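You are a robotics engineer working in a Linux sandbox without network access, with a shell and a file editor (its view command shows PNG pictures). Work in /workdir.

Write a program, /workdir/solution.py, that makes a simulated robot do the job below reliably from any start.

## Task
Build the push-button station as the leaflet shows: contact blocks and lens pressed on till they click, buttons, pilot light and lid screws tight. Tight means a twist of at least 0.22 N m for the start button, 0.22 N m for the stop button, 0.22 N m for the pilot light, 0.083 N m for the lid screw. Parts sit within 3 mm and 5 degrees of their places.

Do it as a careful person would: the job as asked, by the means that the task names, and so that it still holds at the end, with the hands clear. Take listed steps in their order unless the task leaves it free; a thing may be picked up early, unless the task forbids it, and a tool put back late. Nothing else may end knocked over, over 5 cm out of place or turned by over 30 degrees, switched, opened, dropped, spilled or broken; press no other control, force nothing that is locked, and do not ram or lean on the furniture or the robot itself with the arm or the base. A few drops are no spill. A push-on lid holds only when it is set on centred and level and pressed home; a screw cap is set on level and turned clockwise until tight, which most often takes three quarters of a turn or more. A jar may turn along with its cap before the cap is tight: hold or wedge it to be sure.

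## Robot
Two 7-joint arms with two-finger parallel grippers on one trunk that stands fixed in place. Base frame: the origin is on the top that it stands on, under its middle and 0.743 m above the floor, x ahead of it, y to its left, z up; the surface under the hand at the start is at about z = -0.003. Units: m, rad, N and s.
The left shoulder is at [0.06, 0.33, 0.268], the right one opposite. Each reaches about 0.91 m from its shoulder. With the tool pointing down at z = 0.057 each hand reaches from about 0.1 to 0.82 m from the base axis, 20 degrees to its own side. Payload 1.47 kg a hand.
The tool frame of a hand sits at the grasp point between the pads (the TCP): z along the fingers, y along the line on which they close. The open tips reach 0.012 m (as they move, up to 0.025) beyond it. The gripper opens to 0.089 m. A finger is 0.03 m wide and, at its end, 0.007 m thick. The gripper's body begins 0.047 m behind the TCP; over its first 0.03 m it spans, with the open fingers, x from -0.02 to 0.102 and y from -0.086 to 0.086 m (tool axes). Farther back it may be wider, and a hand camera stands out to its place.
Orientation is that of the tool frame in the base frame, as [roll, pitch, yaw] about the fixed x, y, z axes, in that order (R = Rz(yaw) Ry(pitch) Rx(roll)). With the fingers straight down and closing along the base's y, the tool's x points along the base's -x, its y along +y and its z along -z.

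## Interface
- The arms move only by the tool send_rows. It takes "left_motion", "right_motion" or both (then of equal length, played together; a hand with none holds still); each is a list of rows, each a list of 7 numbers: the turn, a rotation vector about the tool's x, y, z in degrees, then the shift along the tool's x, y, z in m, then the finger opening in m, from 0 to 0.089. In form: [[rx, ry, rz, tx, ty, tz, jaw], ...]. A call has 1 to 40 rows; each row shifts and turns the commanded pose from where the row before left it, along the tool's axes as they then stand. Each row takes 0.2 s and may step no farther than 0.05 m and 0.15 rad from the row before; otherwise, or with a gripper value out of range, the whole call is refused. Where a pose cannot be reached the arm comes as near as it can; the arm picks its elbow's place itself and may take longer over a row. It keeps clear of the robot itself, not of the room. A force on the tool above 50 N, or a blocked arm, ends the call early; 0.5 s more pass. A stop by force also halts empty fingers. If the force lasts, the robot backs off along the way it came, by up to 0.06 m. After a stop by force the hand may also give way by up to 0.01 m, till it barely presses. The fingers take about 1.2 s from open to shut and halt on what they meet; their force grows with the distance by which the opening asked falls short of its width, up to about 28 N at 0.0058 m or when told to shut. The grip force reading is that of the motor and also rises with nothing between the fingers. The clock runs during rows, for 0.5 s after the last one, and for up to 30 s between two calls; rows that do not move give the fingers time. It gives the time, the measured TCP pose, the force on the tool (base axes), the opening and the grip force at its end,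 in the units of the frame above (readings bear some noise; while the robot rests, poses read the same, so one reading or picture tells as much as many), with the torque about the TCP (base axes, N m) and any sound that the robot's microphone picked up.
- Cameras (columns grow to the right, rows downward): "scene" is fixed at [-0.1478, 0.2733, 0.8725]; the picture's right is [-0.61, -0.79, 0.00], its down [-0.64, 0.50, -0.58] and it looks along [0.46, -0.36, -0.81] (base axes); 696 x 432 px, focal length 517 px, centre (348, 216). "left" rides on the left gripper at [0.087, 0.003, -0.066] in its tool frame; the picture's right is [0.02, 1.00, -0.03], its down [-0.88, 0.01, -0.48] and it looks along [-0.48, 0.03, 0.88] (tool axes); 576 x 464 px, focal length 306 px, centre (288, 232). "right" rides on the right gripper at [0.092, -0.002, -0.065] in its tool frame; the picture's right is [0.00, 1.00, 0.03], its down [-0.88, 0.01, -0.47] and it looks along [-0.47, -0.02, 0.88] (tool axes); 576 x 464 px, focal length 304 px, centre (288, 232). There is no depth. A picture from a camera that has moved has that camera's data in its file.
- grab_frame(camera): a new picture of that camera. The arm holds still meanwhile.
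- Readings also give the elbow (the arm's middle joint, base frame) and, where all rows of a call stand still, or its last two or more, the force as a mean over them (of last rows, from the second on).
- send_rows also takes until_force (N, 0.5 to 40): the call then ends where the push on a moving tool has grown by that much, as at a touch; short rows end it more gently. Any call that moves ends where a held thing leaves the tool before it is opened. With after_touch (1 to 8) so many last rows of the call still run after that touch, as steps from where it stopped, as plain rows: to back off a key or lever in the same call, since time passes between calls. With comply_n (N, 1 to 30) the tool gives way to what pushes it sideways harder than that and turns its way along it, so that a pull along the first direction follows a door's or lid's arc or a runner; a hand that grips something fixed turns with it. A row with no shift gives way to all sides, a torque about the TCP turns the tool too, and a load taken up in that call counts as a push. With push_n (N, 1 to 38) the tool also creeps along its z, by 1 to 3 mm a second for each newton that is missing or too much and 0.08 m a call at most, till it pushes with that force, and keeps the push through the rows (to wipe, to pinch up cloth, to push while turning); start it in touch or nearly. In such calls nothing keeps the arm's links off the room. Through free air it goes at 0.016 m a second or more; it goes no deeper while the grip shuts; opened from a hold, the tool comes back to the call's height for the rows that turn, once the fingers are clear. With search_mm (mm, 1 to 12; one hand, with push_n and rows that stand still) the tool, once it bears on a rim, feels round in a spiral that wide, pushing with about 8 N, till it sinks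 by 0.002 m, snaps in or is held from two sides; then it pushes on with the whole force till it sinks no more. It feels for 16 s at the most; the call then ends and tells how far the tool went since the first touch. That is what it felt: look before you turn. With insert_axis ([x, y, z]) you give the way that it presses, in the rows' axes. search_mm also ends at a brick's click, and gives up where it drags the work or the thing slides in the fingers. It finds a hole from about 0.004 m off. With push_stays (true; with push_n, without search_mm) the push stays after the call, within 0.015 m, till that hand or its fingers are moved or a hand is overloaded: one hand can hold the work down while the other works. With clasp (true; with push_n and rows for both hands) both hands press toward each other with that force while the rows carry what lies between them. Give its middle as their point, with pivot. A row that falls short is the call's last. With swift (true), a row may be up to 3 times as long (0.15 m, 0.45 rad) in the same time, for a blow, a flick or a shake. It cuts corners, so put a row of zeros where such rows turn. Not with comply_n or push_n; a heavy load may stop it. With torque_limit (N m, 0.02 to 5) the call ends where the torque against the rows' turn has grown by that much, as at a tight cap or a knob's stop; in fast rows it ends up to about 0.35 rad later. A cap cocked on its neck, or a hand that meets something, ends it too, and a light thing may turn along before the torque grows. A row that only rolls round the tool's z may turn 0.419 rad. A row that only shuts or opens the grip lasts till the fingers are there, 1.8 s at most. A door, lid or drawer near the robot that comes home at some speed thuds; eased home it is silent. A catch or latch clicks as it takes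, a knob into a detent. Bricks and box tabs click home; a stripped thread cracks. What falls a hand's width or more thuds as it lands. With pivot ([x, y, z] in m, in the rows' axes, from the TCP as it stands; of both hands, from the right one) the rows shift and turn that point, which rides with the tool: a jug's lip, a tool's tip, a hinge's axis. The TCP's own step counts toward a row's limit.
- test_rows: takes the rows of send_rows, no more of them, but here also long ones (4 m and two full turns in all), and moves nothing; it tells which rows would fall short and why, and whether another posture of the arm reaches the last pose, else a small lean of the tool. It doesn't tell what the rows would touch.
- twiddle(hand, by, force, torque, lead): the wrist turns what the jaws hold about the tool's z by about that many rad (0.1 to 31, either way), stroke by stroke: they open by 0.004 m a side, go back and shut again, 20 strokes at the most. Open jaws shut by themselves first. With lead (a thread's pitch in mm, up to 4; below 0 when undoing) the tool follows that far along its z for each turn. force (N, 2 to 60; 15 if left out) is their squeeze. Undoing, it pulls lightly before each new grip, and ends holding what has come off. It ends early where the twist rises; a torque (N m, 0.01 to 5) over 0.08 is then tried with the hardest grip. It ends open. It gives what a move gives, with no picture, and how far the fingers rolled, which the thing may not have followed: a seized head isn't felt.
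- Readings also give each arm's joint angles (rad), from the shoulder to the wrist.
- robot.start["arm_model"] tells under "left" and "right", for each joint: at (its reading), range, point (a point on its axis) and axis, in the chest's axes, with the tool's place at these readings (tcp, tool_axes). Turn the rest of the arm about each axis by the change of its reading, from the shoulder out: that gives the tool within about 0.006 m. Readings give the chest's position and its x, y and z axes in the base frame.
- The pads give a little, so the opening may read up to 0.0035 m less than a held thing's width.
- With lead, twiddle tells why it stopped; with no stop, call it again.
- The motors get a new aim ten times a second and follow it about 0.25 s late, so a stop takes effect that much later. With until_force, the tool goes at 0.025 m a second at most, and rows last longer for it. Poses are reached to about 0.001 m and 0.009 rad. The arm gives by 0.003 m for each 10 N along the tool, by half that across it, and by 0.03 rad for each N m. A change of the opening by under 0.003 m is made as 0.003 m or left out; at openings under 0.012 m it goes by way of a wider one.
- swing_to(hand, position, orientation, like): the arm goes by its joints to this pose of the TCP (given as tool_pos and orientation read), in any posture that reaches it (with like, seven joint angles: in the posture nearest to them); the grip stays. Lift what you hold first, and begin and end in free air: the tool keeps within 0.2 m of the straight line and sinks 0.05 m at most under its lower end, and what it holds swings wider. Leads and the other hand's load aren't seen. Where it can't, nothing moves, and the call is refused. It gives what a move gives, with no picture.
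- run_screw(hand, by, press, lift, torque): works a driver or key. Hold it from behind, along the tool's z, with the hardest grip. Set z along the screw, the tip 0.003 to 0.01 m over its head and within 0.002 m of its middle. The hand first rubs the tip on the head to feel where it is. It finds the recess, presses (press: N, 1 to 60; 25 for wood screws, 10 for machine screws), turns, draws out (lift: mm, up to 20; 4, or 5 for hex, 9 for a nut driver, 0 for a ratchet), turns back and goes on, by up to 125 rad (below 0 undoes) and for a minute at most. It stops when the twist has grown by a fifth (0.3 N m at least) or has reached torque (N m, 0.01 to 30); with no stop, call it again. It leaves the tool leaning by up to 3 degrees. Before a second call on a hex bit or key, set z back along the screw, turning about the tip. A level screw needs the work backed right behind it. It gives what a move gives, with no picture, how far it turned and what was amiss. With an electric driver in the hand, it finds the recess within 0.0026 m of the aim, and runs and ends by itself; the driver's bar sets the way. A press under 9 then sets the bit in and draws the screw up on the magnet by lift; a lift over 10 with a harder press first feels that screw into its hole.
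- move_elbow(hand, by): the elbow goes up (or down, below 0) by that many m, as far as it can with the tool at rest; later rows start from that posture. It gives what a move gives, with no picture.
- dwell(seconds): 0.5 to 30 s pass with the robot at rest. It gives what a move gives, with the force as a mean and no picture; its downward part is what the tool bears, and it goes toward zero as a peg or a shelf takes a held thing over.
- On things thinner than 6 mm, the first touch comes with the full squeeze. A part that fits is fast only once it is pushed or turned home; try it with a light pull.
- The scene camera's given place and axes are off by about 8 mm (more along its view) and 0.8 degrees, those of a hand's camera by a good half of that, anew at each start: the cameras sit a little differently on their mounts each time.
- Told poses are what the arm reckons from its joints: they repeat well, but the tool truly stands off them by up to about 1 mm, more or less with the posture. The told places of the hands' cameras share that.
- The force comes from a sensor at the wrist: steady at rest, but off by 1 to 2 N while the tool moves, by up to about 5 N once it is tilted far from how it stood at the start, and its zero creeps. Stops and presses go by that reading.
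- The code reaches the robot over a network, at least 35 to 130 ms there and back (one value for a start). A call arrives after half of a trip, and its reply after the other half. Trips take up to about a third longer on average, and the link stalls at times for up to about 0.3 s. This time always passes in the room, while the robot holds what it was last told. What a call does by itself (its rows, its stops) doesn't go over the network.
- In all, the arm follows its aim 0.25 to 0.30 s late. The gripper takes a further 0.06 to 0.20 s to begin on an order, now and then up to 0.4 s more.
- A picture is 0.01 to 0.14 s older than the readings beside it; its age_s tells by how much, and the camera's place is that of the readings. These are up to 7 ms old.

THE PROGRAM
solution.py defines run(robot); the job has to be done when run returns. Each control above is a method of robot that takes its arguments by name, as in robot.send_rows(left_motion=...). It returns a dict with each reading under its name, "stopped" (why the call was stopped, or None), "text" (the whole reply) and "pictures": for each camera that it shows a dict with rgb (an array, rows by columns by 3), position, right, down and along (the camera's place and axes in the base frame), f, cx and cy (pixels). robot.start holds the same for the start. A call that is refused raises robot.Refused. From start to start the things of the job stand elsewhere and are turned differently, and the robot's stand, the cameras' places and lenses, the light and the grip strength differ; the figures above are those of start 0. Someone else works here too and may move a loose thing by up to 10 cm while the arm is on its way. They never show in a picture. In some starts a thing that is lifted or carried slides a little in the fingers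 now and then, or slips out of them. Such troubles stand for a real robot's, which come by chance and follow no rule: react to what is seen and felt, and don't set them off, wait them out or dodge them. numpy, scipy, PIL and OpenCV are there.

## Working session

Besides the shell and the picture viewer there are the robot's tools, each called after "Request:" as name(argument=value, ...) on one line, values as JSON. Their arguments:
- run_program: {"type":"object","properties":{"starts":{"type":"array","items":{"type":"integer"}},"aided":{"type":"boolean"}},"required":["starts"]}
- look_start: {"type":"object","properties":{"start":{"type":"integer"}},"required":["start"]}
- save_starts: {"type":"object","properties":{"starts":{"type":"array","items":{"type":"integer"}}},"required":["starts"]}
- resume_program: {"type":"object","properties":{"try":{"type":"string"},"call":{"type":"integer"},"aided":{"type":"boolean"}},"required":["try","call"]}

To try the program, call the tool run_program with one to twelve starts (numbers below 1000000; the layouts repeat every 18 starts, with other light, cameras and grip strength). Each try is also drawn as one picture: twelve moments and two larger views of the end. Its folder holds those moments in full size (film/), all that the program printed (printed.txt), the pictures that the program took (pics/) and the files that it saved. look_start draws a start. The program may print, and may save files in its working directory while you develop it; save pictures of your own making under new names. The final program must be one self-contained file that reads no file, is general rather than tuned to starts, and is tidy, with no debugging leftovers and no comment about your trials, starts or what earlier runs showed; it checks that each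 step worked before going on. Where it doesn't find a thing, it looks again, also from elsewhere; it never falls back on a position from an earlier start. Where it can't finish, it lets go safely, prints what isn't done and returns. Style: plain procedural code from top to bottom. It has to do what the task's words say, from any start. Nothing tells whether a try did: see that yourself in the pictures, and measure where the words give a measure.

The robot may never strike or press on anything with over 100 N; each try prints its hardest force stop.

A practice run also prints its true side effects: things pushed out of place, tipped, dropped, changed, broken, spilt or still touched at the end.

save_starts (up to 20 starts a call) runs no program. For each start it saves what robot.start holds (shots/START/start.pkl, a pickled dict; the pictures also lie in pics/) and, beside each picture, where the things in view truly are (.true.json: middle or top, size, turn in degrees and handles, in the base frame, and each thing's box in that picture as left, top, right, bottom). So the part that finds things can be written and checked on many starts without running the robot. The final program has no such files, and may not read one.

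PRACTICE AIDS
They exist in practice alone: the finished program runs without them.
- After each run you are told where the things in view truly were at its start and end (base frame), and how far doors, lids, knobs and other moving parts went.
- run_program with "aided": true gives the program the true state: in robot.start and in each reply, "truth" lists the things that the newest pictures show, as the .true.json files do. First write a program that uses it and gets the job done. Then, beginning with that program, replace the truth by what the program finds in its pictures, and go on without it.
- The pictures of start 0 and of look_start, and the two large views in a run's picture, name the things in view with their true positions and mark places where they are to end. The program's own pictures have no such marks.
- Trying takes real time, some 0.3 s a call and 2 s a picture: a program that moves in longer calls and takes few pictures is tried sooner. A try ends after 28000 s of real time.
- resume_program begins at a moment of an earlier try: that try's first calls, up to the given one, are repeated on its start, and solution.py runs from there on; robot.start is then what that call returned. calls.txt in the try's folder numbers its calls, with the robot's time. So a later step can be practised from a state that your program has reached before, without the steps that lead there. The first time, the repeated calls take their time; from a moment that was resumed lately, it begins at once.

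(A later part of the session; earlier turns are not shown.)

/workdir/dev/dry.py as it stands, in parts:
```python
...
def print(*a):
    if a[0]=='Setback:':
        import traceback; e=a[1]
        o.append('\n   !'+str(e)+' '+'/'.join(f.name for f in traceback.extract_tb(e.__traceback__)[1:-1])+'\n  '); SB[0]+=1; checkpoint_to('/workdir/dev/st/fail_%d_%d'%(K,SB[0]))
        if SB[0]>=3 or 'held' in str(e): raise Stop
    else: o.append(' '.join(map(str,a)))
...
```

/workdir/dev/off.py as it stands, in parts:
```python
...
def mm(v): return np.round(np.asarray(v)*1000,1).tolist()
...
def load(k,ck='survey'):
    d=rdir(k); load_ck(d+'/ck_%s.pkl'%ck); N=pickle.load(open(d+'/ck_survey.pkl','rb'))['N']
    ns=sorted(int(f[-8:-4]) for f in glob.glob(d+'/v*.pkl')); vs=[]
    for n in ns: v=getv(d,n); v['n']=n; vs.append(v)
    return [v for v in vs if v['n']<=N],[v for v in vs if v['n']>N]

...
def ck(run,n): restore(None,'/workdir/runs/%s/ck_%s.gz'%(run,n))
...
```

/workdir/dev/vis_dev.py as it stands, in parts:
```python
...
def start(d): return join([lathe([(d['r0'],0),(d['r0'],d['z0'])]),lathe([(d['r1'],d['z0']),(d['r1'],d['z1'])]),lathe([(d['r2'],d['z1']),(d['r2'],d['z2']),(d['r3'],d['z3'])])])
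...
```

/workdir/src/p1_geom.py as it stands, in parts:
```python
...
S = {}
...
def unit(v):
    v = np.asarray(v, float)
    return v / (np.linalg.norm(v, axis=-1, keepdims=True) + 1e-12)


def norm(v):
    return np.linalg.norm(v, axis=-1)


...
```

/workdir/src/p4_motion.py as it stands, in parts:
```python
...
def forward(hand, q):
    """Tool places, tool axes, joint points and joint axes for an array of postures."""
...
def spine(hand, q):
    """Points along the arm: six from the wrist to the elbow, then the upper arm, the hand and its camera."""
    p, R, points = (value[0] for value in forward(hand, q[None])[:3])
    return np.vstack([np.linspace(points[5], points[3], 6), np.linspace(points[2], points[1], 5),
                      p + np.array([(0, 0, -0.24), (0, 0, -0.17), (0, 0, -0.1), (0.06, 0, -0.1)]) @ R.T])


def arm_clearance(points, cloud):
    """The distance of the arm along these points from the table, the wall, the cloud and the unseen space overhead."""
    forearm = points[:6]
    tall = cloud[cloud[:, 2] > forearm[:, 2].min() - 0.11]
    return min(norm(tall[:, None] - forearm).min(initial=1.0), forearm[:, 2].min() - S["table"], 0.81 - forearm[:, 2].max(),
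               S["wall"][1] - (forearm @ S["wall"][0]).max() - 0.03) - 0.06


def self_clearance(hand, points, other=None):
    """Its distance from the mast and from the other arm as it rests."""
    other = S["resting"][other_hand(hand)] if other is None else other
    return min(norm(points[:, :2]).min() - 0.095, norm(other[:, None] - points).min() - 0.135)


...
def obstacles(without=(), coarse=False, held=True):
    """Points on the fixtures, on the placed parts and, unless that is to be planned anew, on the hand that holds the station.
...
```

```bash
cd /workdir && cat ll.sh; sed -n 1470,1530p runs/053_start59/log.txt | cut -c1-230
```

```text
#!/bin/bash
# ll.sh run pattern from to [grep -v pattern]
n=$(grep -n "$2" /workdir/runs/$1/log.txt | head -1 | cut -d: -f1); sed -n "$((n+$3)),$((n+$4))p" /workdir/runs/$1/log.txt | sed -E 's/ T \[[^]]*\]//; s/, /,/g; s/ q \[[^]]*\]//; s/send_rows/sr/; s/\{.position[^}]*\}//; s/ [0-9.]+\/[0-9]+ / /; s/\{\} //; s/.until_force.: /uf/; s/stopped in row ([0-9]+) \([a-z ]*\):/@\1/' | grep -v "${5:-NOTHING}" | cut -c1-${W:-150}
1109 1889.9/2820 swing_to r 0 {'position': [0.137, -0.763, 0.348]} [135.8, -762.6, 348.4] F [0.3, 0.1, 1.0] T [-0.05, 0.06, -0.02] w 0.0431 g 0.2 q [-1.37, -0.13, -0.03, 1.84, -0.0, 1.43, 0.0]
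1110 1891.2/2822 send_rows l 1 {} [321.3, 46.7, 54.7] F [1.1, 0.3, -0.3] T [-0.07, 0.11, -0.1] w 0.072 g 0.0 q [0.51, 0.09, 0.03, 2.64, 1.44, 0.75, 0.6]
1111 1892.4/2823 send_rows l 3 {} [321.0, 46.9, 114.8] F [0.9, 0.3, -0.3] T [-0.07, 0.08, -0.09] w 0.072 g 0.1 q [0.5, -0.12, 0.02, 2.67, 1.25, 0.8, 0.85]
CHECKPOINT 1111
== install screw cpu 212
   # plancpu 0.2
   # take screw 4.19 right [343.9, -421.6, 2.9] grip [-19.6, -0.0, 27.0] w 8.7 lean 0 80 to 285
1112 1894.5/2824 swing_to l 0 {'position': [0.484, 0.407, 0.227]} [483.5, 408.6, 226.9] F [1.2, 0.4, -0.3] T [-0.08, 0.11, -0.09] w 0.072 g 0.0 q [-0.42, -0.13, -0.03, 2.25, 0.62, 1.12, 0.43]
1113 1896.5/2825 swing_to l 0 {'position': [0.136, 0.763, 0.348]} [135.2, 764.1, 348.6] F [0.8, 0.1, -0.2] T [-0.03, 0.1, 0.02] w 0.072 g 0.0 q [-1.38, -0.13, -0.02, 1.84, 0.0, 1.43, -0.0]
1114 1900.3/2827 swing_to r 0 {'position': [0.342, -0.407, 0.15]} [342.5, -406.8, 150.1] F [0.2, 0.2, 1.0] T [-0.05, 0.05, -0.01] w 0.0428 g 0.1 q [-0.24, -0.52, -0.03, 2.76, -0.01, 0.9, -1.96]
1115 1901.4/2827 send_rows r 2 {} [341.4, -406.7, 90.6] F [0.4, 0.2, 0.9] T [-0.05, 0.07, -0.01] w 0.0428 g 0.1 q [-0.23, -0.36, -0.04, 2.84, -0.02, 0.66, -1.96]
1116 1902.6/2828 send_rows r 1 {} [341.4, -406.7, 90.7] F [0.2, 0.3, 1.0] T [-0.07, 0.03, -0.01] w 0.0207 g 0.1 q [-0.23, -0.36, -0.04, 2.84, -0.02, 0.66, -1.96]
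1117 snap right 2828
   # refit screw [2.7, 2.7, 0.0] -2.5 0.43
1118 1904.5/2829 send_rows r 1 {'until_force': 7} [345.0, -404.1, 70.5] F [0.4, 0.3, 0.9] T [-0.09, 0.08, -0.02] w 0.0207 g 0.0 q [-0.23, -0.28, -0.03, 2.86, -0.01, 0.57, -1.91]
1119 1906.8/2830 send_rows r 5 {'until_force': 7.0} [345.5, -404.2, 29.2] F [0.1, 0.3, 1.2] T [-0.08, 0.02, -0.01] w 0.0207 g 0.0 q [-0.22, -0.11, -0.04, 2.87, -0.0, 0.38, -1.92]
1120 1908.6/2831 send_rows r 7 {'until_force': 4.0} [345.5, -404.2, 24.8] F [-0.1, 0.2, 1.2] T [-0.06, 0.0, -0.01] w 0.0207 g 0.0 q [-0.22, -0.09, -0.03, 2.87, -0.02, 0.36, -1.89] stopped in row 6 (right hand): TOUCH
1121 1909.5/2831 send_rows r 1 {} [345.5, -404.2, 24.8] F [0.0, 0.4, 0.7] T [-0.09, 0.01, -0.01] w 0.0207 g 0.1 q [-0.22, -0.09, -0.04, 2.87, 0.0, 0.36, -1.92]
1122 1910.9/2832 send_rows r 1 {} [345.5, -404.2, 24.8] F [0.2, 0.3, 0.9] T [-0.09, 0.03, -0.01] w 0.0084 g 27.6 q [-0.22, -0.09, -0.04, 2.87, -0.0, 0.36, -1.92]
1123 1912.2/2834 send_rows r 3 {} [345.6, -404.1, 75.4] F [0.3, 0.1, 0.8] T [-0.05, 0.05, -0.03] w 0.0084 g 28.1 q [-0.22, -0.3, -0.04, 2.85, -0.02, 0.59, -1.91]
1124 1914.4/2836 send_rows r 7 {} [344.3, -403.9, 320.1] F [0.2, 0.2, 0.6] T [-0.07, 0.03, -0.02] w 0.0084 g 27.9 q [-0.21, -0.64, -0.03, 2.34, -0.02, 1.44, -1.9]
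1125 1917.0/2839 swing_to r 0 {'position': [0.355, 0.033, 0.32]} [355.1, 33.2, 320.3] F [-0.2, 0.3, -0.1] T [-0.02, 0.0, 0.06] w 0.0084 g 27.0 q [0.45, 0.92, 0.18, 0.88, 0.83, 2.46, -2.18]
1126 1919.1/2840 send_rows r 7 {} [354.9, 32.9, 106.8] F [-0.1, 0.8, -0.1] T [-0.03, 0.0, 0.12] w 0.0084 g 27.5 q [0.49, 1.18, 0.13, 0.96, 0.61, 2.21, -2.52]
1127 snap right 2841
   # inhand screw [-2.5, -0.1, 0.4] [-0.0, -0.0, -0.0] 0.3
   # refit box [-0.2, -0.7, -0.0] 0.0 0.71
1128 1920.5/2842 send_rows r 1 {} [354.3, 32.1, 95.3] F [-0.5, 0.1, 0.0] T [-0.02, -0.02, 0.02] w 0.0084 g 27.9 q [0.49, 1.2, 0.13, 0.96, 0.6, 2.2, -2.53] the right forearm leant on something, up to 28 N stopped in row 1 (right ha
1129 1921.8/2843 send_rows r 1 {'until_force': 7.0} [354.1, 31.9, 84.8] F [-0.5, 0.4, 0.3] T [-0.03, -0.05, 0.06] w 0.0084 g 27.4 q [0.5, 1.23, 0.13, 0.94, 0.59, 2.19, -2.54] the right forearm leant on something, up to 22 N stoppe
   # over screw [0.8, -0.6, 15.8] 
   # over screw [0.8, -0.6, 15.8] 
1130 1922.6/2844 send_rows r 1 {} [354.1, 32.1, 88.4] F [-0.3, 0.5, -0.1] T [-0.04, 0.01, 0.07] w 0.0084 g 28.1 q [0.49, 1.22, 0.13, 0.95, 0.59, 2.19, -2.54]
1131 1923.5/2845 send_rows r 1 {'until_force': 7.0} [354.9, 33.1, 86.3] F [-0.5, 0.1, 0.2] T [-0.01, -0.04, 0.0] w 0.0084 g 27.8 q [0.49, 1.23, 0.13, 0.93, 0.59, 2.2, -2.53]
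1132 1925.9/2848 send_rows r 9 {'until_force': 4.0} [354.9, 33.3, 77.2] F [-0.3, 0.5, 0.1] T [-0.03, -0.01, 0.07] w 0.0084 g 28.6 q [0.5, 1.26, 0.13, 0.92, 0.59, 2.19, -2.54] the right forearm leant on something, up to 8 N
   # over screw [-0.9, -0.1, 7.7] 
1133 1927.0/2850 send_rows r 1 {} [355.0, 33.1, 78.2] F [-0.4, 0.4, 0.1] T [-0.03, -0.02, 0.06] w 0.0151 g 0.0 q [0.5, 1.25, 0.13, 0.92, 0.59, 2.19, -2.54]
1134 1928.2/2850 send_rows r 3 {} [354.6, 33.4, 138.0] F [-0.8, 0.1, 0.2] T [-0.02, -0.05, 0.0] w 0.0151 g 0.2 q [0.48, 1.12, 0.16, 0.99, 0.61, 2.23, -2.48]
1135 snap right 2851
   # over screw [0.9, -0.9, -0.1] seen
   # sits screw True 1 0.35
   # TRUE [('button box b', [300.0, -47.0, 25.0], -103.0, 0)]
CHECKPOINT 1135
== install screw cpu 213
   # plancpu 2.9
   # take screw 4.68 right [483.8, -249.8, 3.2] grip [-19.6, -0.0, 27.0] w 8.7 lean 0 80 to 240
1136 1934.2/2856 send_rows r 6 {} [355.3, 33.8, 319.6] F [-0.4, 0.3, -0.1] T [-0.03, 0.01, 0.04] w 0.0151 g 0.1 q [0.43, 0.92, 0.22, 0.88, 0.81, 2.45, -2.16]
1137 1939.1/2859 swing_to r 0 {'position': [0.488, -0.264, 0.32]} [488.3, -263.6, 319.9] F [0.1, 0.3, 0.6] T [-0.09, 0.04, -0.02] w 0.0151 g 0.0 q [0.18, -0.16, -0.03, 1.95, -0.01, 1.35, 1.43]
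1138 1941.9/2860 send_rows r 7 {} [488.1, -263.6, 90.8] F [0.1, 0.2, 0.8] T [-0.06, 0.03, -0.02] w 0.0151 g 0.0 q [0.17, 0.1, -0.02, 2.36, -0.0, 0.68, 1.43]
1139 1943.3/2861 send_rows r 1 {} [488.1, -263.5, 91.8] F [0.1, 0.1, 0.8] T [-0.04, 0.03, -0.02] w 0.0193 g 0.0 q [0.17, 0.09, -0.02, 2.36, -0.0, 0.68, 1.43]
1140 snap right 2861
   # refit screw [-0.9, -0.9, -0.0] 8.0 0.49
1141 1945.1/2862 send_rows r 2 {'until_force': 7} [490.8, -263.9, 70.5] F [0.3, 0.1, 0.9] T [-0.06, 0.06, -0.02] w 0.0193 g 0.2 q [0.16, 0.15, -0.01, 2.36, -0.0, 0.63, 1.29]
1142 1947.4/2863 send_rows r 5 {'until_force': 7.0} [490.1, -264.0, 28.9] F [0.1, 0.0, 0.8] T [-0.03, 0.03, -0.01] w 0.0193 g 0.0 q [0.15, 0.26, -0.0, 2.38, 0.01, 0.5, 1.27]
1143 1949.3/2864 send_rows r 7 {'until_force': 4.0} [490.9, -264.0, 24.9] F [0.2, 0.4, 1.1] T [-0.1, 0.06, -0.02] w 0.0193 g 0.0 q [0.16, 0.27, -0.0, 2.38, 0.01, 0.49, 1.27] stopped in row 6 (right hand): TOUCH
1144 1950.2/2864 send_rows r 1 {} [489.8, -263.5, 24.8] F [0.3, 0.2, 1.1] T [-0.06, 0.06, -0.02] w 0.0193 g 0.0 q [0.16, 0.27, -0.01, 2.38, -0.0, 0.5, 1.29]
1145 1951.4/2865 send_rows r 1 {} [489.7, -263.5, 24.8] F [0.3, 0.0, 0.9] T [-0.03, 0.07, -0.02] w 0.0084 g 28.4 q [0.16, 0.27, -0.01, 2.38, 0.0, 0.5, 1.29]
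1146 1952.7/2866 send_rows r 3 {} [489.8, -264.0, 75.3] F [0.3, 0.2, 1.0] T [-0.06, 0.07, -0.02] w 0.0084 g 28.0 q [0.17, 0.14, -0.01, 2.36, -0.0, 0.64, 1.29]
1147 1954.2/2868 send_rows r 3 {} [488.8, -263.4, 150.2] F [0.3, 0.1, 0.6] T [-0.04, 0.06, -0.02] w 0.0084 g 17.7 q [0.17, -0.01, -0.01, 2.29, -0.0, 0.86, 1.29]
1148 1957.3/2871 swing_to r 0 {'position': [0.368, -0.22, 0.099]} [367.6, -220.0, 98.9] F [0.2, 0.6, 0.6] T [-0.13, -0.02, 0.04] w 0.0084 g 27.9 q [0.07, 0.19, 0.02, 2.26, 0.38, 1.32, -0.67]
1149 1960.3/2875 swing_to r 0 {'position': [0.312, -0.146, 0.15]} [312.5, -145.8, 151.0] F [0.1, 0.5, 0.1] T [-0.05, 0.01, 0.06] w 0.0084 g 27.7 q [-0.01, 0.39, 0.03, 2.21, 0.77, 1.78, -2.64]
1150 1961.4/2876 send_rows r 2 {} [311.8, -145.9, 106.7] F [0.1, 0.6, -0.1] T [-0.04, 0.02, 0.07] w 0.0084 g 27.6 q [-0.02, 0.51, 0.05, 2.2, 0.76, 1.7, -2.82]
1151 snap right 2876
```

```bash
cd /workdir && cat dev/off.py | head -80; ls runs/053_start59 | head -30; ls runs/053_start59/film | head -20
```

```text
import pickle,glob,os,sys,time
for f in ('p1_geom','p2_parts','p3_vision','p4_motion','p5_survey','p6_handle','p7_task'):
    exec(compile(open('/workdir/src/%s.py'%f).read(),f,'exec'))
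class Rb: pass
def load_run(d,start=None):
    r=Rb(); r.start=pickle.load(open(start or d+'/start.pkl','rb')); begin(r)
    vs=[]
    for f in sorted(glob.glob(d+'/v*.pkl')):
        v=make_view(*pickle.load(open(f,'rb'))); v['name']=f[-8:-4]
        t=f[:-9]+'t'+f[-8:]
        if os.path.exists(t): v['truth']=pickle.load(open(t,'rb'))
        vs.append(v)
    return vs
RUNS={0:'/workdir/runs/007_start0',**{k:'/workdir/runs/009_start%d'%k for k in (1,2,3,4,5,6,7,11,12,13,14,17)}}
def sheet(ims,name,W=1400):
    rows=[[]]
    for im in ims:
        im=im[:,:W]
        if im.ndim==2: im=np.dstack([im]*3)
        if sum(i.shape[1] for i in rows[-1])+im.shape[1]>W: rows.append([])
        rows[-1].append(im)
    out=[]
    for r in rows:
        H=max(i.shape[0] for i in r); r=np.hstack([cv2.copyMakeBorder(i,0,H-i.shape[0],0,0,0) for i in r]); out.append(cv2.copyMakeBorder(r,0,0,0,W-r.shape[1],0))
    cv2.imwrite('/workdir/v/'+name+'.png',np.vstack(out)[:,:,::-1])
def load_ck(path):
    d=pickle.load(open(path,'rb')); d.pop('N'); S.update(d); S['shapes']=kit_shapes()
    for p in S['parts']: p['shape']=S['shapes'][p['kind']]
def mm(v): return np.round(np.asarray(v)*1000,1).tolist()
def getv(d,n): return make_view(*pickle.load(open('%s/v%04d.pkl'%(d,n),'rb')))
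def overlay(v,bodies,zoom=1,centre=None,half=None,others=(),gamma=0.7):
    im=(255*(v['rgb']/255.)**gamma).astype(np.uint8)
    x0=y0=0
    if centre is not None:
        c=project(v,np.array(centre)); x0,y0=int(np.clip(c[0]-half,0,576-2*half)),int(np.clip(c[1]-half,0,464-2*half)); im=im[y0:y0+2*half,x0:x0+2*half]
    im=cv2.resize(im,None,fx=zoom,fy=zoom,interpolation=cv2.INTER_CUBIC)
    for b in bodies:
        _,px,_=edge_samples(b,v,[o for o in others if o is not b])
        for u in (px-[x0,y0]+0.5)*zoom-0.5:
            u=np.round(u).astype(int)
            if 0<=u[0]<im.shape[1] and 0<=u[1]<im.shape[0]: im[u[1],u[0]]=(0,255,255)
    return im
def rdir(k): return '/workdir/runs/%s_start%d'%('034' if 1<=k<=9 else '035',k)
NAMES={'button box base':'base','button box lid':'lid','cable grommet':'black grommet','blanking grommet':'white grommet','pilot light':'pilot button','amber lens':'lens','lid screw':'screw','red screwdriver':'driver'}
def truths(k):
    out={}
    for f in sorted(glob.glob(rdir(k)+'/t*.pkl')):
        for t in pickle.load(open(f,'rb')):
            t['kind']=NAMES.get(t['name'],t['name'].replace('contact ','').replace('legend ','')); out[(t['name'],round(t['centre'][0],2),round(t['centre'][1],2))]=t
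    return list(out.values())
def load(k,ck='survey'):
    d=rdir(k); load_ck(d+'/ck_%s.pkl'%ck); N=pickle.load(open(d+'/ck_survey.pkl','rb'))['N']
    ns=sorted(int(f[-8:-4]) for f in glob.glob(d+'/v*.pkl')); vs=[]
    for n in ns: v=getv(d,n); v['n']=n; vs.append(v)
    return [v for v in vs if v['n']<=N],[v for v in vs if v['n']>N]

def load_new(k):
    """old survey checkpoint -> new structure"""
    S.clear(); r=Rb(); r.Refused=KeyError; r.start=pickle.load(open(rdir(k)+'/start.pkl','rb')); begin(r); P=S['parts']; sh=S['shapes']
    vs,cl=load(k); old=S['parts']; S['parts']=P; S['shapes']=sh
    for p in P:
        for o in old:
            if o['kind']==p['kind'] and not o.get('used') and o['t'] is not None: o['used']=1; p.update(t=o['t'],R=o['R'],mark=o['mark']); break
    return vs,cl
_s=open('/workdir/dev/hooks_log.py').read(); _N=[0]
exec(_s[_s.index('class _P'):_s.index('def mm(')])
def log(*a): pass
def ck(run,n): restore(None,'/workdir/runs/%s/ck_%s.gz'%(run,n))
def gv(run,n): return getv('/workdir/runs/'+run,n)
def plan_pic(vs=None,z=1):
    """top view: orthophoto, fixture heights, parts"""
    im=np.zeros(MAP_SIZE[::-1]+(3,),np.float32); w=np.full(MAP_SIZE[::-1],1e-9)
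    for v in vs or []:
        k=(on_map(v,beside_fingers(v),S['table'])>0)*(norm((cell_points()-v['c'])[...,:2])+0.03)**-8
        im+=np.dstack([on_map(v,v['rgb'][...,c],S['table']) for c in range(3)])*k[...,None]; w+=k
    im=np.uint8(255*(im/w[...,None]/255)**.7); F=S['fixtures']; F=F[np.argsort(F[:,2])]
    im[cell_of(F)]=cv2.applyColorMap(np.uint8(np.clip((F[:,2]-S['table'])/0.1,0,1)*255)[:,None],cv2.COLORMAP_JET)[:,0,::-1]
    f=footprints(placed()); im[f>cv2.erode(f,disc(1))]=255
    return cv2.resize(np.ascontiguousarray(im[110:690,60:440].transpose(1,0,2)[::-1,::-1]),None,fx=z,fy=z)
def snaps(run): return sorted(int(f[-8:-4]) for f in glob.glob('/workdir/runs/%s/v*.pkl'%run))
calls.txt
ck_1015.gz
ck_102.gz
ck_1111.gz
ck_1135.gz
ck_1157.gz
ck_146.gz
ck_1748.gz
ck_1790.gz
ck_207.gz
ck_248.gz
ck_302.gz
ck_356.gz
ck_425.gz
ck_465.gz
ck_561.gz
ck_583.gz
ck_624.gz
ck_662.gz
ck_691.gz
ck_730.gz
ck_755.gz
ck_777.gz
ck_83.gz
ck_869.gz
ck_968.gz
film
film.png
log.txt
pics
00_0s.png
01_52s.png
02_185s.png
03_287s.png
04_442s.png
05_836s.png
06_1031s.png
07_1414s.png
08_1743s.png
09_2145s.png
10_2925s.png
11_3133s.png
```

```bash
cd /workdir && cat src/p6_handle.py
```

```text
# ---------------------------------------------------------------- choosing grips
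# A grip holds the tool's pose in the part's frame. A floor is a plane in that frame, as an upward
# way and a height, that the fingertips must stay above.

def floor_under(body):
    """The floor that a body rests on."""
    return body["R"][2], (body["shape"]["cloud"] @ body["R"][2]).min() * S["scale"] + 0.9 * MM


def grips(kind, floors):
    """The grips that cover most of a face of the part and keep the fingertips above the floors."""
    found, scale, ups = [], S["scale"], np.array([up for up, _ in floors])
    turning, offsets = (ups @ ups[0]).min() < 0.7, {"block": (0, -4, 4), "grommet": (-4, -2, 2, 4)}.get(family(kind), (0,))
    for axis, width, half, foot, top in grip_faces(kind, ups[0]):
        if np.abs(ups @ axis).max() > 0.45:
            continue
        centre = vec(*S["shapes"][kind]["middle"][:2], (foot + top) / 2 * MM) * scale
        face = lattice([np.cross(axis, EZ), EZ], [half, (top - foot) / 2], 0.7) * MM * scale
        width, down = width * MM * scale, -unit(ups[-1] - axis * (axis @ ups[-1]))
        for lean in range(-80, 81, 8) if turning else (0, -12, 12, -22, 22, -31, 31, -40, 40):
            ahead = turn(axis, lean) @ down
            if (ups @ ahead).max() > -0.12:
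                continue
            side, slides = np.cross(axis, ahead), np.arange(-14, 14.1) * MM
            depths = np.full(len(slides), (face @ ahead).max() + 5 * MM)
            for up, height in floors:
                spare = (centre + np.outer(slides, side)) @ up - height - 15.7 * MM * abs(side @ up)
                depths = np.minimum(depths, (spare - (width / 2 + 7 * MM) * abs(axis @ up)) / -(ahead @ up))
            cover = np.minimum(14.6 * MM - np.abs(face @ side - slides[:, None]), depths[:, None] - MM - face @ ahead)
            cover = np.clip(cover / (2 * MM), 0, 1).mean(1)
            best = np.argmax(cover * (1 - 8 * np.abs(slides)))
            for k in {int(np.clip(best + offset, 0, len(slides) - 1)) for offset in offsets}:
                if cover[k] > (0.08 if turning and family(kind) != "plate" else 0.0005):
                    p = centre + side * slides[k] + ahead * (depths[k] - pad_tip(width) - MM)
                    cost = 0.6 * (1 - cover[k]) + 0.03 * abs(k - best) + (0 if turning else 0.04 * abs(lean))
                    found += [{"p": p, "R": np.c_[sign * side, sign * axis, ahead], "width": width, "cost": cost}
                              for sign in (1, -1)]
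    return found


def fitting_grips(kind, floors):
    """The grips with which a part can go into its seat: from straight above, but for what is picked up lying."""
    return [grip for grip in grips(kind, floors) if kind in ("screw", "driver")
            or grip["R"][2, 2] < -0.999 and (family(kind) != "plate" or abs(grip["R"][1, 1]) > 0.9)]


def pinch(points, middle_x, tip):
    """What pads at this place would hold of the points, all in tool axes: its middle, its width and a cost."""
    depth = np.minimum(14.6 * MM - np.abs(points[:, 0] - middle_x), tip - MM - points[:, 2])
    held = depth > 0.5 * MM
    if held.sum() < 2:
        return 0, 0, np.inf
    low, high = points[held, 1].min(), points[held, 1].max()
    sides = [held & (np.abs(points[:, 1] - end) < MM) for end in (low, high)]
    (one, two), bite = (points[side, ::2].mean(0) for side in sides), min(depth[side].max() for side in sides)
    skew = norm(one - two) / (high - low + MM)
    taper = np.ptp(points[depth > -2.5 * MM, 1]) - (high - low)
    cost = 3 * skew + 400 * taper + 50 * norm(one + two) + 3 * MM / bite
    firm = skew < 0.4 and taper < 2.4 * MM and high - low < 0.07 and bite > 1.5 * MM
    return (low + high) / 2, high - low, cost if firm else np.inf


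def rough_grips(part):
    """Grips from all sides and at all leans that will do for carrying the part, as it lies, into the open."""
    centre, found = middle(part), []
    points = to_world(part, part["shape"]["cloud"]) - centre
    square = heading(min(part["R"].T, key=lambda axis: abs(axis[2])))
    for azimuth in range(0, 180, 15):
        slant = 0.08 * abs((azimuth + 45) % 90 - 45) * (part["kind"] == "screw")
        for lean in (0, -12, 12, -22, 22, -31, 31, -42, 42, -55, 55):
            R = pointing_down(square + azimuth, lean)
            for height in max(S["table"] - centre[2], points[:, 2].min() - MM) + np.array([0.8, 6, 11]) * MM:
                slides = np.arange(-33, 34, 3) * MM
                tips = (height - slides * R[2, 0] + 15.7 * MM * abs(R[2, 0])) / R[2, 2]
                across, width, cost = np.array([pinch(points @ R, *place) for place in zip(slides, tips)]).T
                usable = np.flatnonzero(cost < 4)
                for k in {cost.argmin(), usable[0], usable[-1]} if len(usable) else ():
                    p = centre + R @ vec(slides[k], across[k], tips[k] - pad_tip(width[k]) - MM)
                    found += [{"p": (p - part["t"]) @ part["R"], "R": part["R"].T @ R * [sign, sign, 1], "width": width[k],
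                               "cost": cost[k] + slant + 0.02 * abs(lean), "rough": True} for sign in (1, -1)]
    return found


def grip_pose(body, grip):
    return body["t"] + body["R"] @ grip["p"], body["R"] @ grip["R"]


def lifting_postures(hand, poses):
    """Postures and their costs for poses from which the hand also has to rise."""
    q, cost = postures(hand, poses)
    p, R = forward(hand, q)[:2]
    return q, np.where(inverse(hand, p + 0.065 * EZ, R, q, 6)[1] < 0.5 * MM, cost, np.inf)


def grip_costs(hand, choices, bodies, cloud):
    """Per grip and body: what reach and lack of room cost; infinite where it cannot be done."""
    poses = [grip_pose(body, grip) + (grip["width"] + 4 * MM,) for grip in choices for body in bodies]
    cost = np.array([0 if norm(p - 0.25 * R[:, 2] - shoulder(hand)) < 0.74 and over_table(p, R, jaw) > 6 * MM else np.inf
                     for p, R, jaw in poses], float)
    live = np.flatnonzero(cost == 0)
    for k, q, effort in zip(live, *lifting_postures(hand, [poses[k] for k in live])) if len(live) else ():
        (p, R, jaw), room = poses[k], 0
        if np.isfinite(effort):
            near = cloud[np.abs(cloud[:, :2] - (p - 0.1 * R[:, 2])[:2]).max(1) < 0.22]
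            points = spine(hand, q)
            apart = self_clearance(hand, points)
            room = min(clearance(p, R, jaw, near), clearance(p + 0.04 * EZ, R, jaw, near), arm_clearance(points, cloud[::4]), apart)
            effort += 180 * max(0.065 - apart, 0) + 150 * max(0.128 - from_columns(p), 0)
        cost[k] = effort + 1.5 * (1 - min(room / 0.015, 1)) ** 2 + 0.002 / room if room > 0.4 * MM else np.inf
        cost[k] += sum(1 + 1.5 * (np.sum(R * R0) > 2.9) for side, p0, R0 in S["avoid"] if side == hand and norm(p - p0) < 0.02)
    return cost.reshape(len(choices), len(bodies)) + [body.get("cost", 0) for body in bodies]


def carries(bodies, goals, choices, cloud):
    """For each body the cheapest carry to one of the goals: its cost, hand, grip and goal."""
    plans = [(np.inf, None, None, None)] * len(bodies)
    few, many = (bodies, goals) if len(bodies) <= len(goals) else (goals, bodies)
    for hand in HANDS if choices and few else ():
        first = grip_costs(hand, choices, few, cloud) + [[grip["cost"] + 0.4 * (hand != S["working"])] for grip in choices]
        kept = np.argsort(first.min(1))[:min(np.isfinite(first).any(1).sum(), max(200 // len(many), 8))]
        for k, second in zip(kept, grip_costs(hand, [choices[k] for k in kept], many, cloud)):
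            take, put = (first[k], second) if few is bodies else (second, first[k])
            plans = [min(plan, (cost + put.min(), hand, choices[k], goals[put.argmin()]), key=lambda plan: plan[0])
                     for plan, cost in zip(plans, take)]
    return plans


def free_room(part):
    """Per cell, the distance from all that stands on the table but the part."""
    return cv2.distanceTransform(np.uint8(~S["taken"] & (footprints(placed([part])) == 0)), cv2.DIST_L2, 5) * CELL


def stagings(part, way, hands):
    """Poses on clear places, well within reach of these hands, in which the part could be set down."""
    room, points = free_room(part), cell_points(S["table"])
    score = 10 * np.minimum(room, 0.1) - 0.5 * norm(points - middle(part)) - 0.5 * norm(points - S["base"]["t"])
    for hand in hands:
        score -= 8 * np.maximum(np.abs(norm(points[..., :2] - shoulder(hand)[:2]) - 0.42) - 0.12, 0)
    score[(room < 0.012 + norm(np.ptp(part["shape"]["cloud"], axis=0)) / 2)
          | (points @ S["wall"][0] > S["wall"][1] - 0.18) | (points[..., 0] < 0.15)] = -np.inf
    bodies = []
    while len(bodies) < 24 + 12 * min(part.get("setbacks", 0), 2) and np.isfinite(score.max()):
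        spot = points.reshape(-1, 3)[score.argmax()]
        score[norm(points - spot) < 0.08] = -np.inf
        bodies += [resting(part["kind"], turn(EZ, yaw) @ way, spot) for yaw in range(0, 360, 30)]
    return bodies


def route(part):
    """The ways of resting that the part has to go through, from the last one back to its own."""
    kind = part["kind"]
    way = max(resting_ways(kind), key=lambda way: way[2] @ part["R"][2])
    if way[2, 2] > 0.9 or kind in ("screw", "driver"):
        return [way]
    halfway = turn(EX, 80) if family(kind) == "plate" else min(resting_ways(kind), key=lambda way: abs(way[2, 2]))
    return [np.eye(3), way] if way[2, 2] > -0.5 else [np.eye(3), halfway, way]


def next_carry(part, goals, floor):
    """The next carry of the part: to a goal if a grip allows it, else to a place with better grips."""
    kind, cloud, ways, allowed = part["kind"], obstacles([part]), route(part), fitting_grips
    hands = {nearest_hand(goals[0]["t"]), nearest_hand(part["t"])}
    if norm((goals[0]["t"] - shoulder(nearest_hand(part["t"])))[:2]) < 0.58 and not part.get("setbacks"):
        hands = {nearest_hand(part["t"])}
    for way in ways:
        if way is ways[-1]:
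            direct = carries([part], goals, allowed(kind, [floor_under(part), floor]), cloud)[0]
            if direct[0] < min((goal.get("cost", 0) for goal in goals), default=0) + 4.5:
                return direct
        bodies = stagings(part, way, hands)
        below = floor_under(resting(kind, way, EZ))
        costs = [plan[0] + 2 for plan in carries(bodies, goals, allowed(kind, [below, floor]), cloud)]
        goals = [{**body, "cost": cost} for body, cost in zip(bodies, costs) if cost < min(min(costs) + 2, 99)]
        floor, allowed = below, grips
    return min(direct, carries([part], goals, grips(kind, [floor_under(part), floor]), cloud)[0], key=lambda plan: plan[0])


# ---------------------------------------------------------------- taking and setting down

def in_sight_of(part):
    """The other parts that may hide some of this one."""
    return [other for other in S["parts"] if other is not part and other["t"] is not None
            and not (other["kind"] == "lid" and S["base"]["kind"] == "box")
            and norm(middle(other) - middle(part)) < (0.2 if is_large(other["kind"]) or is_large(part["kind"]) else 0.07)]


def seat_pose(part, over=0.0, yaw=0.0, aside=(0, 0)):
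    """The part as it would stand in its seat, or so many mm over and beside it."""
    return {"kind": part["kind"], "shape": part["shape"], "R": S["base"]["R"] @ turn(EZ, yaw),
            "t": to_world(S["base"], (part["seat"] + [*aside, over]) * MM)}


def follow_base():
    for part in S["parts"]:
        if part.get("seated") and S["base"]["t"] is not None:
            part.update(seat_pose(part))


def whole_shape(part):
    """The part's shape together with all that shows of the parts seated on it."""
    seated = [other for other in S["parts"] if part is S["base"] and other.get("seated") and (part["kind"] == "base" or other["seat"][2] > 40)]
    return join([part["shape"]["piece"]] + [moved(other["shape"]["piece"], other["seat"]) for other in seated])


def rival_pose(part, fit, views):
    """A pose that suits the views clearly better than the fit, had the part been pushed or taken the wrong way round."""
    others = [other for other in in_sight_of(part) if not (part is S["base"] and other.get("seated"))]
    if not is_large(part["kind"]):
        rival = settled(search(part["kind"], part["R"], middle(part), views, 0.016, others), views, others)
    elif fit["mark"] < 0.56:
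        fit = {**fit, "shape": whole_shape(part)}
        rival = tracked(fit, views, others)
    else:
        return None
    return {"t": rival["t"], "R": rival["R"]} if rival["mark"] > judge(fit, views, others) + 0.06 else None


def refit(part, views):
    """Fits a part on the table afresh; it has to lie about where it did, and the same way round."""
    former, fit = dict(part), settled(part, views, in_sight_of(part))
    rival = rival_pose(part, fit, views)
    if rival:
        part.update(rival)
        follow_base()
        fit = settled(part, views, in_sight_of(part))
    yaw = rotvec(fit["R"] @ former["R"].T)[2]
    part.update({**fit, "R": spin(EZ * yaw) @ former["R"]} if convincing(fit) else former)
    follow_base()
    if not convincing(fit) or face_down(fit, views):
        lose(part, "is not as it was")
    need(norm(middle(part) - middle(former)) < 0.015 and abs(yaw) < 0.25, f"the {part['kind']} lies otherwise than it seemed to")


def driver_in_hand(hand, view, frame):
    """The held screwdriver as the view shows it: about where it was or else slid along, and swung about, the pads."""
    (p, R), driver, best = tool(hand), S["driver"], []
    for drops, swings in ((range(-12, 12, 2), [0]), (range(-32, 50, 4), range(-12, 13, 4))):
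        bodies = [{**driver, "t": p + swung @ (driver["t"] - drop * MM * driver["R"][:, 2] - p), "R": swung @ driver["R"]}
                  for swung in (turn(R[:, 1], angle) for angle in swings) for drop in drops]
        fits = [refine(body, [view], (3 * MM, 1.5 * MM, 3 * MM, 0.02, 0.1, 0.005), (), frame, (6, 4, 3, 2, 2, 1)) for body in bodies]
        best.append(max(fits, key=lambda fit: judge(fit, [view]) - 4 * norm(fit["t"] - driver["t"])))
        if judge(best[-1], [view]) > 0.45:
            return best[-1]
    return best[0]


def fit_in_hand(hand, part, view):
    """Fits the held part afresh. But for the screwdriver, its distance from the camera is left alone unless it has slid."""
    p, R = tool(hand)
    ray = unit(np.cross(np.cross(R[:, 1], middle(part) - view["c"]), R[:, 1]))
    frame = np.c_[np.cross(R[:, 1], ray), R[:, 1], ray]
    if part is S["driver"]:
        fit = driver_in_hand(hand, view, frame)
    else:
        slid = max(({**part, "t": part["t"] - drop * MM * EZ} for drop in np.arange(-2, 12, 0.25)), key=lambda body: judge(body, [view]))
        fit, other = (refine(body, [view], (MM, 0.3 * MM, 0.02 * MM, 0.005, 0.02, 0.005), (), frame, reaches)
                      for body, reaches in ((part, (3, 2, 2, 1)), (slid, (2, 2, 1))))
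        if norm(slid["t"] - part["t"]) > 1.4 * MM and judge(other, [view]) > judge(fit, [view]) - 0.01:
            fit = other
    hold(hand, part, (fit["t"] - p) @ R, R.T @ fit["R"])


def tool_for(part, goal):
    """The tool pose that brings the held part to the goal."""
    offset, axes = part["in hand"]
    R = goal["R"] @ axes.T
    return goal["t"] - R @ offset, R


def descend(hand, p, R, before=3 * MM, beyond=3 * MM, force=4.0):
    """Goes down to the pose and a little beyond, the last bit slowly; tells whether it touched."""
    reply = move(hand, p + EZ * before, R, step=0.01, until_force=force + 3)
    if not reply["stopped"]:
        reply = move(hand, p - EZ * beyond, R, step=MM, until_force=force)
    return bool(reply["stopped"])


def rise(hand, height):
    return move(hand, aim(hand)[0] + EZ * height, step=0.02)


def grasp(hand, part, grip):
    """Shuts the fingers on the part and notes how it sits between them."""
    excess = set_jaw(hand, 0) + MM - grip["width"]
    leeway = 0.6 * grip["width"] if "rough" in grip else 8 * MM if part is S["driver"] else 3 * MM
    if abs(excess) > leeway or part["kind"] == "screw" and excess < -0.5 * MM:
        lose(part, "is not between the fingers")
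    p, R = tool(hand)
    offset = (part["t"] - p) @ R
    offset[1] = -(grip["p"] @ grip["R"])[1]
    part.update({"from": {"t": part["t"], "R": part["R"]}, "width": reading(hand, "width")})
    hold(hand, part, offset, grip["R"].T)


def pick(hand, part, grip):
    p, R = grip_pose(part, grip)
    width, room = grip["width"], clearance(p, R, grip["width"], obstacles([part]))
    jaw = width + 2 * np.clip(room - 1.5 * MM, 2 * MM, 6 * MM)
    S["avoid"].append((hand, p, R))
    travel(hand, p + 0.065 * EZ, R)
    set_jaw(hand, jaw)
    refit(part, [snap(hand)])
    p, R = grip_pose(part, grip)
    move(hand, p + 0.045 * EZ, R, until_force=7)
    growth, thin = (pad_tip(jaw) - pad_tip(width)) * R[2, 2], family(part["kind"]) in ("plate", "screw")
    if descend(hand, p, R, growth + 3 * MM, thin * (growth + 3.5 * MM)):
        move(hand, vec(*p[:2], tool(hand)[0][2] + growth + (0.3 if thin else 0.7) * MM), R)
        part["t"] = part["t"] + EZ * thin * np.clip(tool(hand)[0][2] - p[2], -2 * MM, 1.5 * MM)
    elif thin:
        move(hand, p, R)
    need(norm(tool(hand)[0] - p) < 3.5 * MM, f"the fingers did not get to the {part['kind']}")
    grasp(hand, part, grip)
    need(not rise(hand, 0.05)["stopped"], f"the {part['kind']} did not come free")
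    S["avoid"].pop()


def loosen(hand, gap=4 * MM):
    set_jaw(hand, reading(hand, "width") + 2 * gap + 1.5 * MM)


def let_go(hand, part, gap=4 * MM):
    del part["held"]
    loosen(hand, gap)


def set_down(hand, part, goal):
    """Lowers the held part onto the table; after setbacks an early touch counts as the table too."""
    p, R = tool_for(part, goal)
    S["avoid"].append((hand, p, R))
    travel(hand, p + 0.04 * EZ, R)
    fit_in_hand(hand, part, snap(hand))
    descend(hand, *tool_for(part, goal), beyond=4 * MM)
    short = norm(middle(part) - middle({**part, **goal}))
    need(short < 8 * MM * (1 + S["in a row"]), f"something is in the way of the {part['kind']}")
    let_go(hand, part)
    part.update(t=vec(*part["t"][:2], goal["t"][2]), R=goal["R"])
    follow_base()
    rise(hand, 0.06)
    S["avoid"].pop()
    if short > 6 * MM or angle_between(part["R"][2], route(part)[-1][2]) > 5:
        lose(part, "may have tipped as it was set down")
    refit(part, [snap(hand)])


def put_back(hand, part):
    """Sets the held part down where it was taken from or, failing that, on a clear place."""
    (offset, axes), former = part["in hand"], {**part, **part["from"], "cost": -1}
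    goals = [former] + stagings(part, former["R"], [hand])
    grip = {"p": -offset @ axes, "R": axes.T, "width": part["width"]}
    set_down(hand, part, goals[grip_costs(hand, [grip], goals, obstacles([part])).argmin()])


def take(part, plan):
    """Picks the part up as planned; gives the hand and the goal."""
    cost, hand, grip, goal = plan
    need(np.isfinite(cost), f"there is no grip for the {part['kind']}")
    level = S["table"]
    work_with(hand)
    pick(hand, part, grip)
    return hand, {**goal, "t": goal["t"] + EZ * (S["table"] - level)}


def carry_out(part, plan):
    hand, goal = take(part, plan)
    set_down(hand, part, goal)


def clearing(part):
    """The cheapest carry of the part into the open, after a close look at what stands round it."""
    hand = nearest_hand(part["t"])
    views = close_ups(hand, middle(part), 0.2, (14, 28, 0, -10), 4)
    for view in views:
        carve(view)
    if views:
        refit(part, views)
    map_fixtures()
    return carries([part], stagings(part, part["R"], [hand]), rough_grips(part), obstacles([part]))[0]


def uncover(part, cramped):
    """Sets aside a part that lies on this one or, if it is cramped, close beside it."""
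    for other in sorted(placed([part, S["base"], S["driver"]]), key=lambda other: norm(middle(other) - middle(part))):
        shared = np.sum(cv2.dilate(footprints([part]), disc(12 * cramped)) & footprints([other]))
        if shared > 6 and not other.get("seated") and (cramped or middle(other)[2] > middle(part)[2] + MM):
            return carry_out(other, clearing(other))


def fetch(part, goals, floor):
    """Gets the part into a hand with a grip that suits one of the goals; gives the hand and that goal's turn."""
    uncover(part, False)
    for k in range(6):
        plan = next_carry(part, goals, (EZ, floor * MM * S["scale"]))
        if plan[0] > (11 if len(route(part)) < 3 else 17) and k < 2:
            easier = clearing(part)
            plan = easier if easier[0] + 5 < plan[0] and norm(middle(easier[3]) - middle(part)) > 0.03 * k else plan
        if not np.isfinite(plan[0]):
            uncover(part, True)
            S["in vain"][part["kind"]].append(middle(part))
            lose(part, "cannot be gripped as it lies")
        hand, goal = take(part, plan)
        if "yaw" in goal:
            return hand, goal["yaw"]
        set_down(hand, part, goal)
    raise RuntimeError(f"no grip of the {part['kind']} suits its seat")
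```

```bash
cd /workdir && export OMP_NUM_THREADS=1 OPENBLAS_NUM_THREADS=1 && cat > dev/w1.py <<'E'
exec(open('/workdir/dev/off.py').read())
ck('053_start59',1111)
q=np.array([0.49, 1.2, 0.13, 0.96, 0.6, 2.2, -2.53])
pts=spine('right',q)
print(mm(pts))
p,R,P,A=[v[0] for v in forward('right',q[None])]
print('joints',mm(P)); print(np.round(R,2))
cloud=obstacles()
print('driver',S['driver']['t'],S['handles'],S.get('stand'))
print(arm_clearance(pts,cloud),arm_clearance(pts,cloud[::4]), self_clearance('right',pts))
for pt in pts:
    d=norm(cloud-pt); print(mm(pt),mm(d.min()),mm(cloud[d.argmin()]))
print(S['wall'],S['table'])
t=pickle.load(open('/workdir/runs/053_start59/start.pkl','rb'))
for x in t['truth']: print(x['name'],mm(x['centre']),mm(x['size']))
E
python3 dev/w1.py
```

```text
[[588.7, -5.3, 201.5], [533.9, -41.5, 226.3], [479.1, -77.7, 251.1], [424.3, -113.9, 275.9], [369.4, -150.2, 300.7], [314.6, -186.4, 325.5], [301.2, -201.3, 374.0], [241.0, -233.4, 347.5], [180.7, -265.6, 321.0], [120.5, -297.7, 294.4], [60.3, -329.9, 267.9], [591.6, 38.5, 139.1], [522.7, 36.6, 127.0], [453.8, 34.7, 114.9], [443.4, 34.4, 174.0]]
joints [[60.3, -329.9, 267.9], [60.3, -329.9, 267.9], [301.2, -201.3, 374.0], [314.6, -186.4, 325.5], [588.7, -5.3, 201.5], [588.7, -5.3, 201.5], [502.8, 36.2, 123.5]]
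[[-0.17 -0.03 -0.98]
 [-0.01  1.   -0.03]
 [ 0.98  0.   -0.17]]
driver None [[ 0.378 -0.646  0.   ]
 [ 0.392 -0.036  0.   ]
 [ 0.492  0.08   0.   ]
 [ 0.27  -0.5    0.   ]
 [ 0.274 -0.432  0.   ]
 [-0.082 -0.646  0.   ]
 [-0.062 -0.114  0.   ]
 [-0.054  0.072  0.   ]
 [ 0.456  0.292  0.   ]
 [ 0.654  0.29   0.   ]
 [ 0.136 -0.9    0.   ]
 [-0.076 -0.48   0.   ]
 [ 0.58  -0.86   0.   ]
 [ 0.394  0.368  0.   ]
 [ 0.436 -0.548  0.   ]
 [ 0.394 -0.392  0.   ]
 [ 0.256 -0.9    0.   ]] None
0.00011624089197484477 0.0056455077144449 0.22618543314172448
[588.7, -5.3, 201.5] 60.1 [626.0, -52.0, 207.9]
[533.9, -41.5, 226.3] 94.0 [610.0, -68.0, 177.9]
[479.1, -77.7, 251.1] 150.0 [610.0, -76.0, 177.9]
[424.3, -113.9, 275.9] 208.1 [618.0, -148.0, 207.9]
[369.4, -150.2, 300.7] 240.4 [309.3, -57.6, 87.2]
[314.6, -186.4, 325.5] 237.9 [106.0, -300.0, 312.9]
[301.2, -201.3, 374.0] 227.1 [106.0, -300.0, 312.9]
[241.0, -233.4, 347.5] 154.4 [106.0, -300.0, 312.9]
[180.7, -265.6, 321.0] 82.7 [106.0, -300.0, 312.9]
[120.5, -297.7, 294.4] 15.1 [106.0, -300.0, 297.9]
[60.3, -329.9, 267.9] 45.1 [58.0, -332.0, 312.9]
[591.6, 38.5, 139.1] 91.3 [602.0, -52.0, 132.9]
[522.7, 36.6, 127.0] 107.2 [578.0, -52.0, 102.9]
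[453.8, 34.7, 114.9] 124.5 [346.4, 38.0, 51.9]
[443.4, 34.4, 174.0] 155.8 [344.6, 36.2, 53.5]
(array([ 0.99939083, -0.0348995 ,  0.        ]), np.float64(0.781056218810532)) -0.0005575412152712646
button box base [291.0, -168.0, 25.0] [188.0, 55.0, 52.0]
cable grommet [198.0, -269.0, 8.0] [13.0, 23.0, 17.0]
blanking grommet [445.0, -310.0, 8.0] [13.0, 23.0, 17.0]
button box lid [446.0, 22.0, 17.0] [188.0, 55.0, 34.0]
green legend plate [219.0, -432.0, 1.0] [34.0, 45.0, 4.0]
red legend plate [65.0, -470.0, 1.0] [34.0, 45.0, 4.0]
white legend plate [560.0, -546.0, 1.0] [34.0, 45.0, 4.0]
green contact block [246.0, 45.0, 5.0] [11.0, 34.0, 35.0]
green contact block [339.0, 80.0, 5.0] [11.0, 34.0, 35.0]
red contact block [215.0, -206.0, 5.0] [11.0, 34.0, 35.0]
red contact block [454.0, -213.0, 5.0] [11.0, 34.0, 35.0]
white contact block [409.0, -190.0, 5.0] [11.0, 34.0, 35.0]
blue contact block [115.0, 47.0, 5.0] [11.0, 34.0, 35.0]
start button [324.0, -520.0, 14.0] [29.0, 29.0, 30.0]
stop button [404.0, -380.0, 16.0] [36.0, 36.0, 45.0]
pilot light [486.0, -175.0, 15.0] [29.0, 29.0, 31.0]
```

View /workdir/runs/053_start59/film/09_2145s.png

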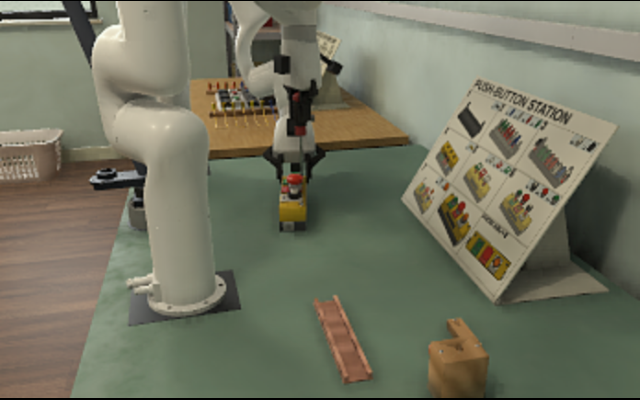

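```bash
cd /workdir && export OMP_NUM_THREADS=1 OPENBLAS_NUM_THREADS=1 && cat > dev/w1.py <<'E'
exec(open('/workdir/dev/off.py').read())
ck('053_start59',1111)
cloud=obstacles()
for q in ([0.49, 1.18, 0.13, 0.96, 0.61, 2.21, -2.52],[0.49, 1.2, 0.13, 0.96, 0.6, 2.2, -2.53],[0.5, 1.26, 0.13, 0.92, 0.59, 2.19, -2.54]):
    q=np.array(q)
    pts=spine('right',q)
    p,R,P,A=[v[0] for v in forward('right',q[None])]
    side=unit(np.cross(pts[12]-pts[11],pts[0]-pts[11]))
    print(np.round(A[5],2),np.round(side,2))
    for s in (-.05,-.035,0,.035,.05):
        print(s,[mm(norm(cloud-(pt+s*side)).min()) for pt in pts[:3]])
E
python3 dev/w1.py; grep -l leant runs/*/log.txt; grep -h leant runs/0[45]*/log.txt | grep -o "the [a-z]* [a-z ]* leant on [a-z ]*" | sort | uniq -c
```

```text
[-0.13  0.81  0.58] [-0.12  0.81  0.58]
-0.05 [27.5, 75.7, 135.4]
-0.035 [37.1, 81.2, 141.2]
0 [59.9, 96.7, 152.2]
0.035 [89.7, 112.7, 164.9]
0.05 [101.2, 120.8, 169.8]
[-0.12  0.81  0.57] [-0.12  0.81  0.57]
-0.05 [23.1, 71.5, 131.3]
-0.035 [36.2, 77.3, 137.0]
0 [60.1, 94.0, 150.0]
0.035 [87.0, 110.8, 162.6]
0.05 [100.1, 119.1, 167.0]
[-0.12  0.82  0.56] [-0.12  0.82  0.56]
-0.05 [20.0, 64.8, 122.2]
-0.035 [31.0, 68.7, 128.4]
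0 [61.7, 86.3, 140.6]
0.035 [91.1, 108.2, 155.3]
0.05 [102.8, 116.7, 162.9]
runs/009_start11/log.txt
runs/052_start55/log.txt
runs/052_start65/log.txt
runs/053_start59/log.txt
      4 the left forearm leant on something
      3 the right forearm leant on something
```

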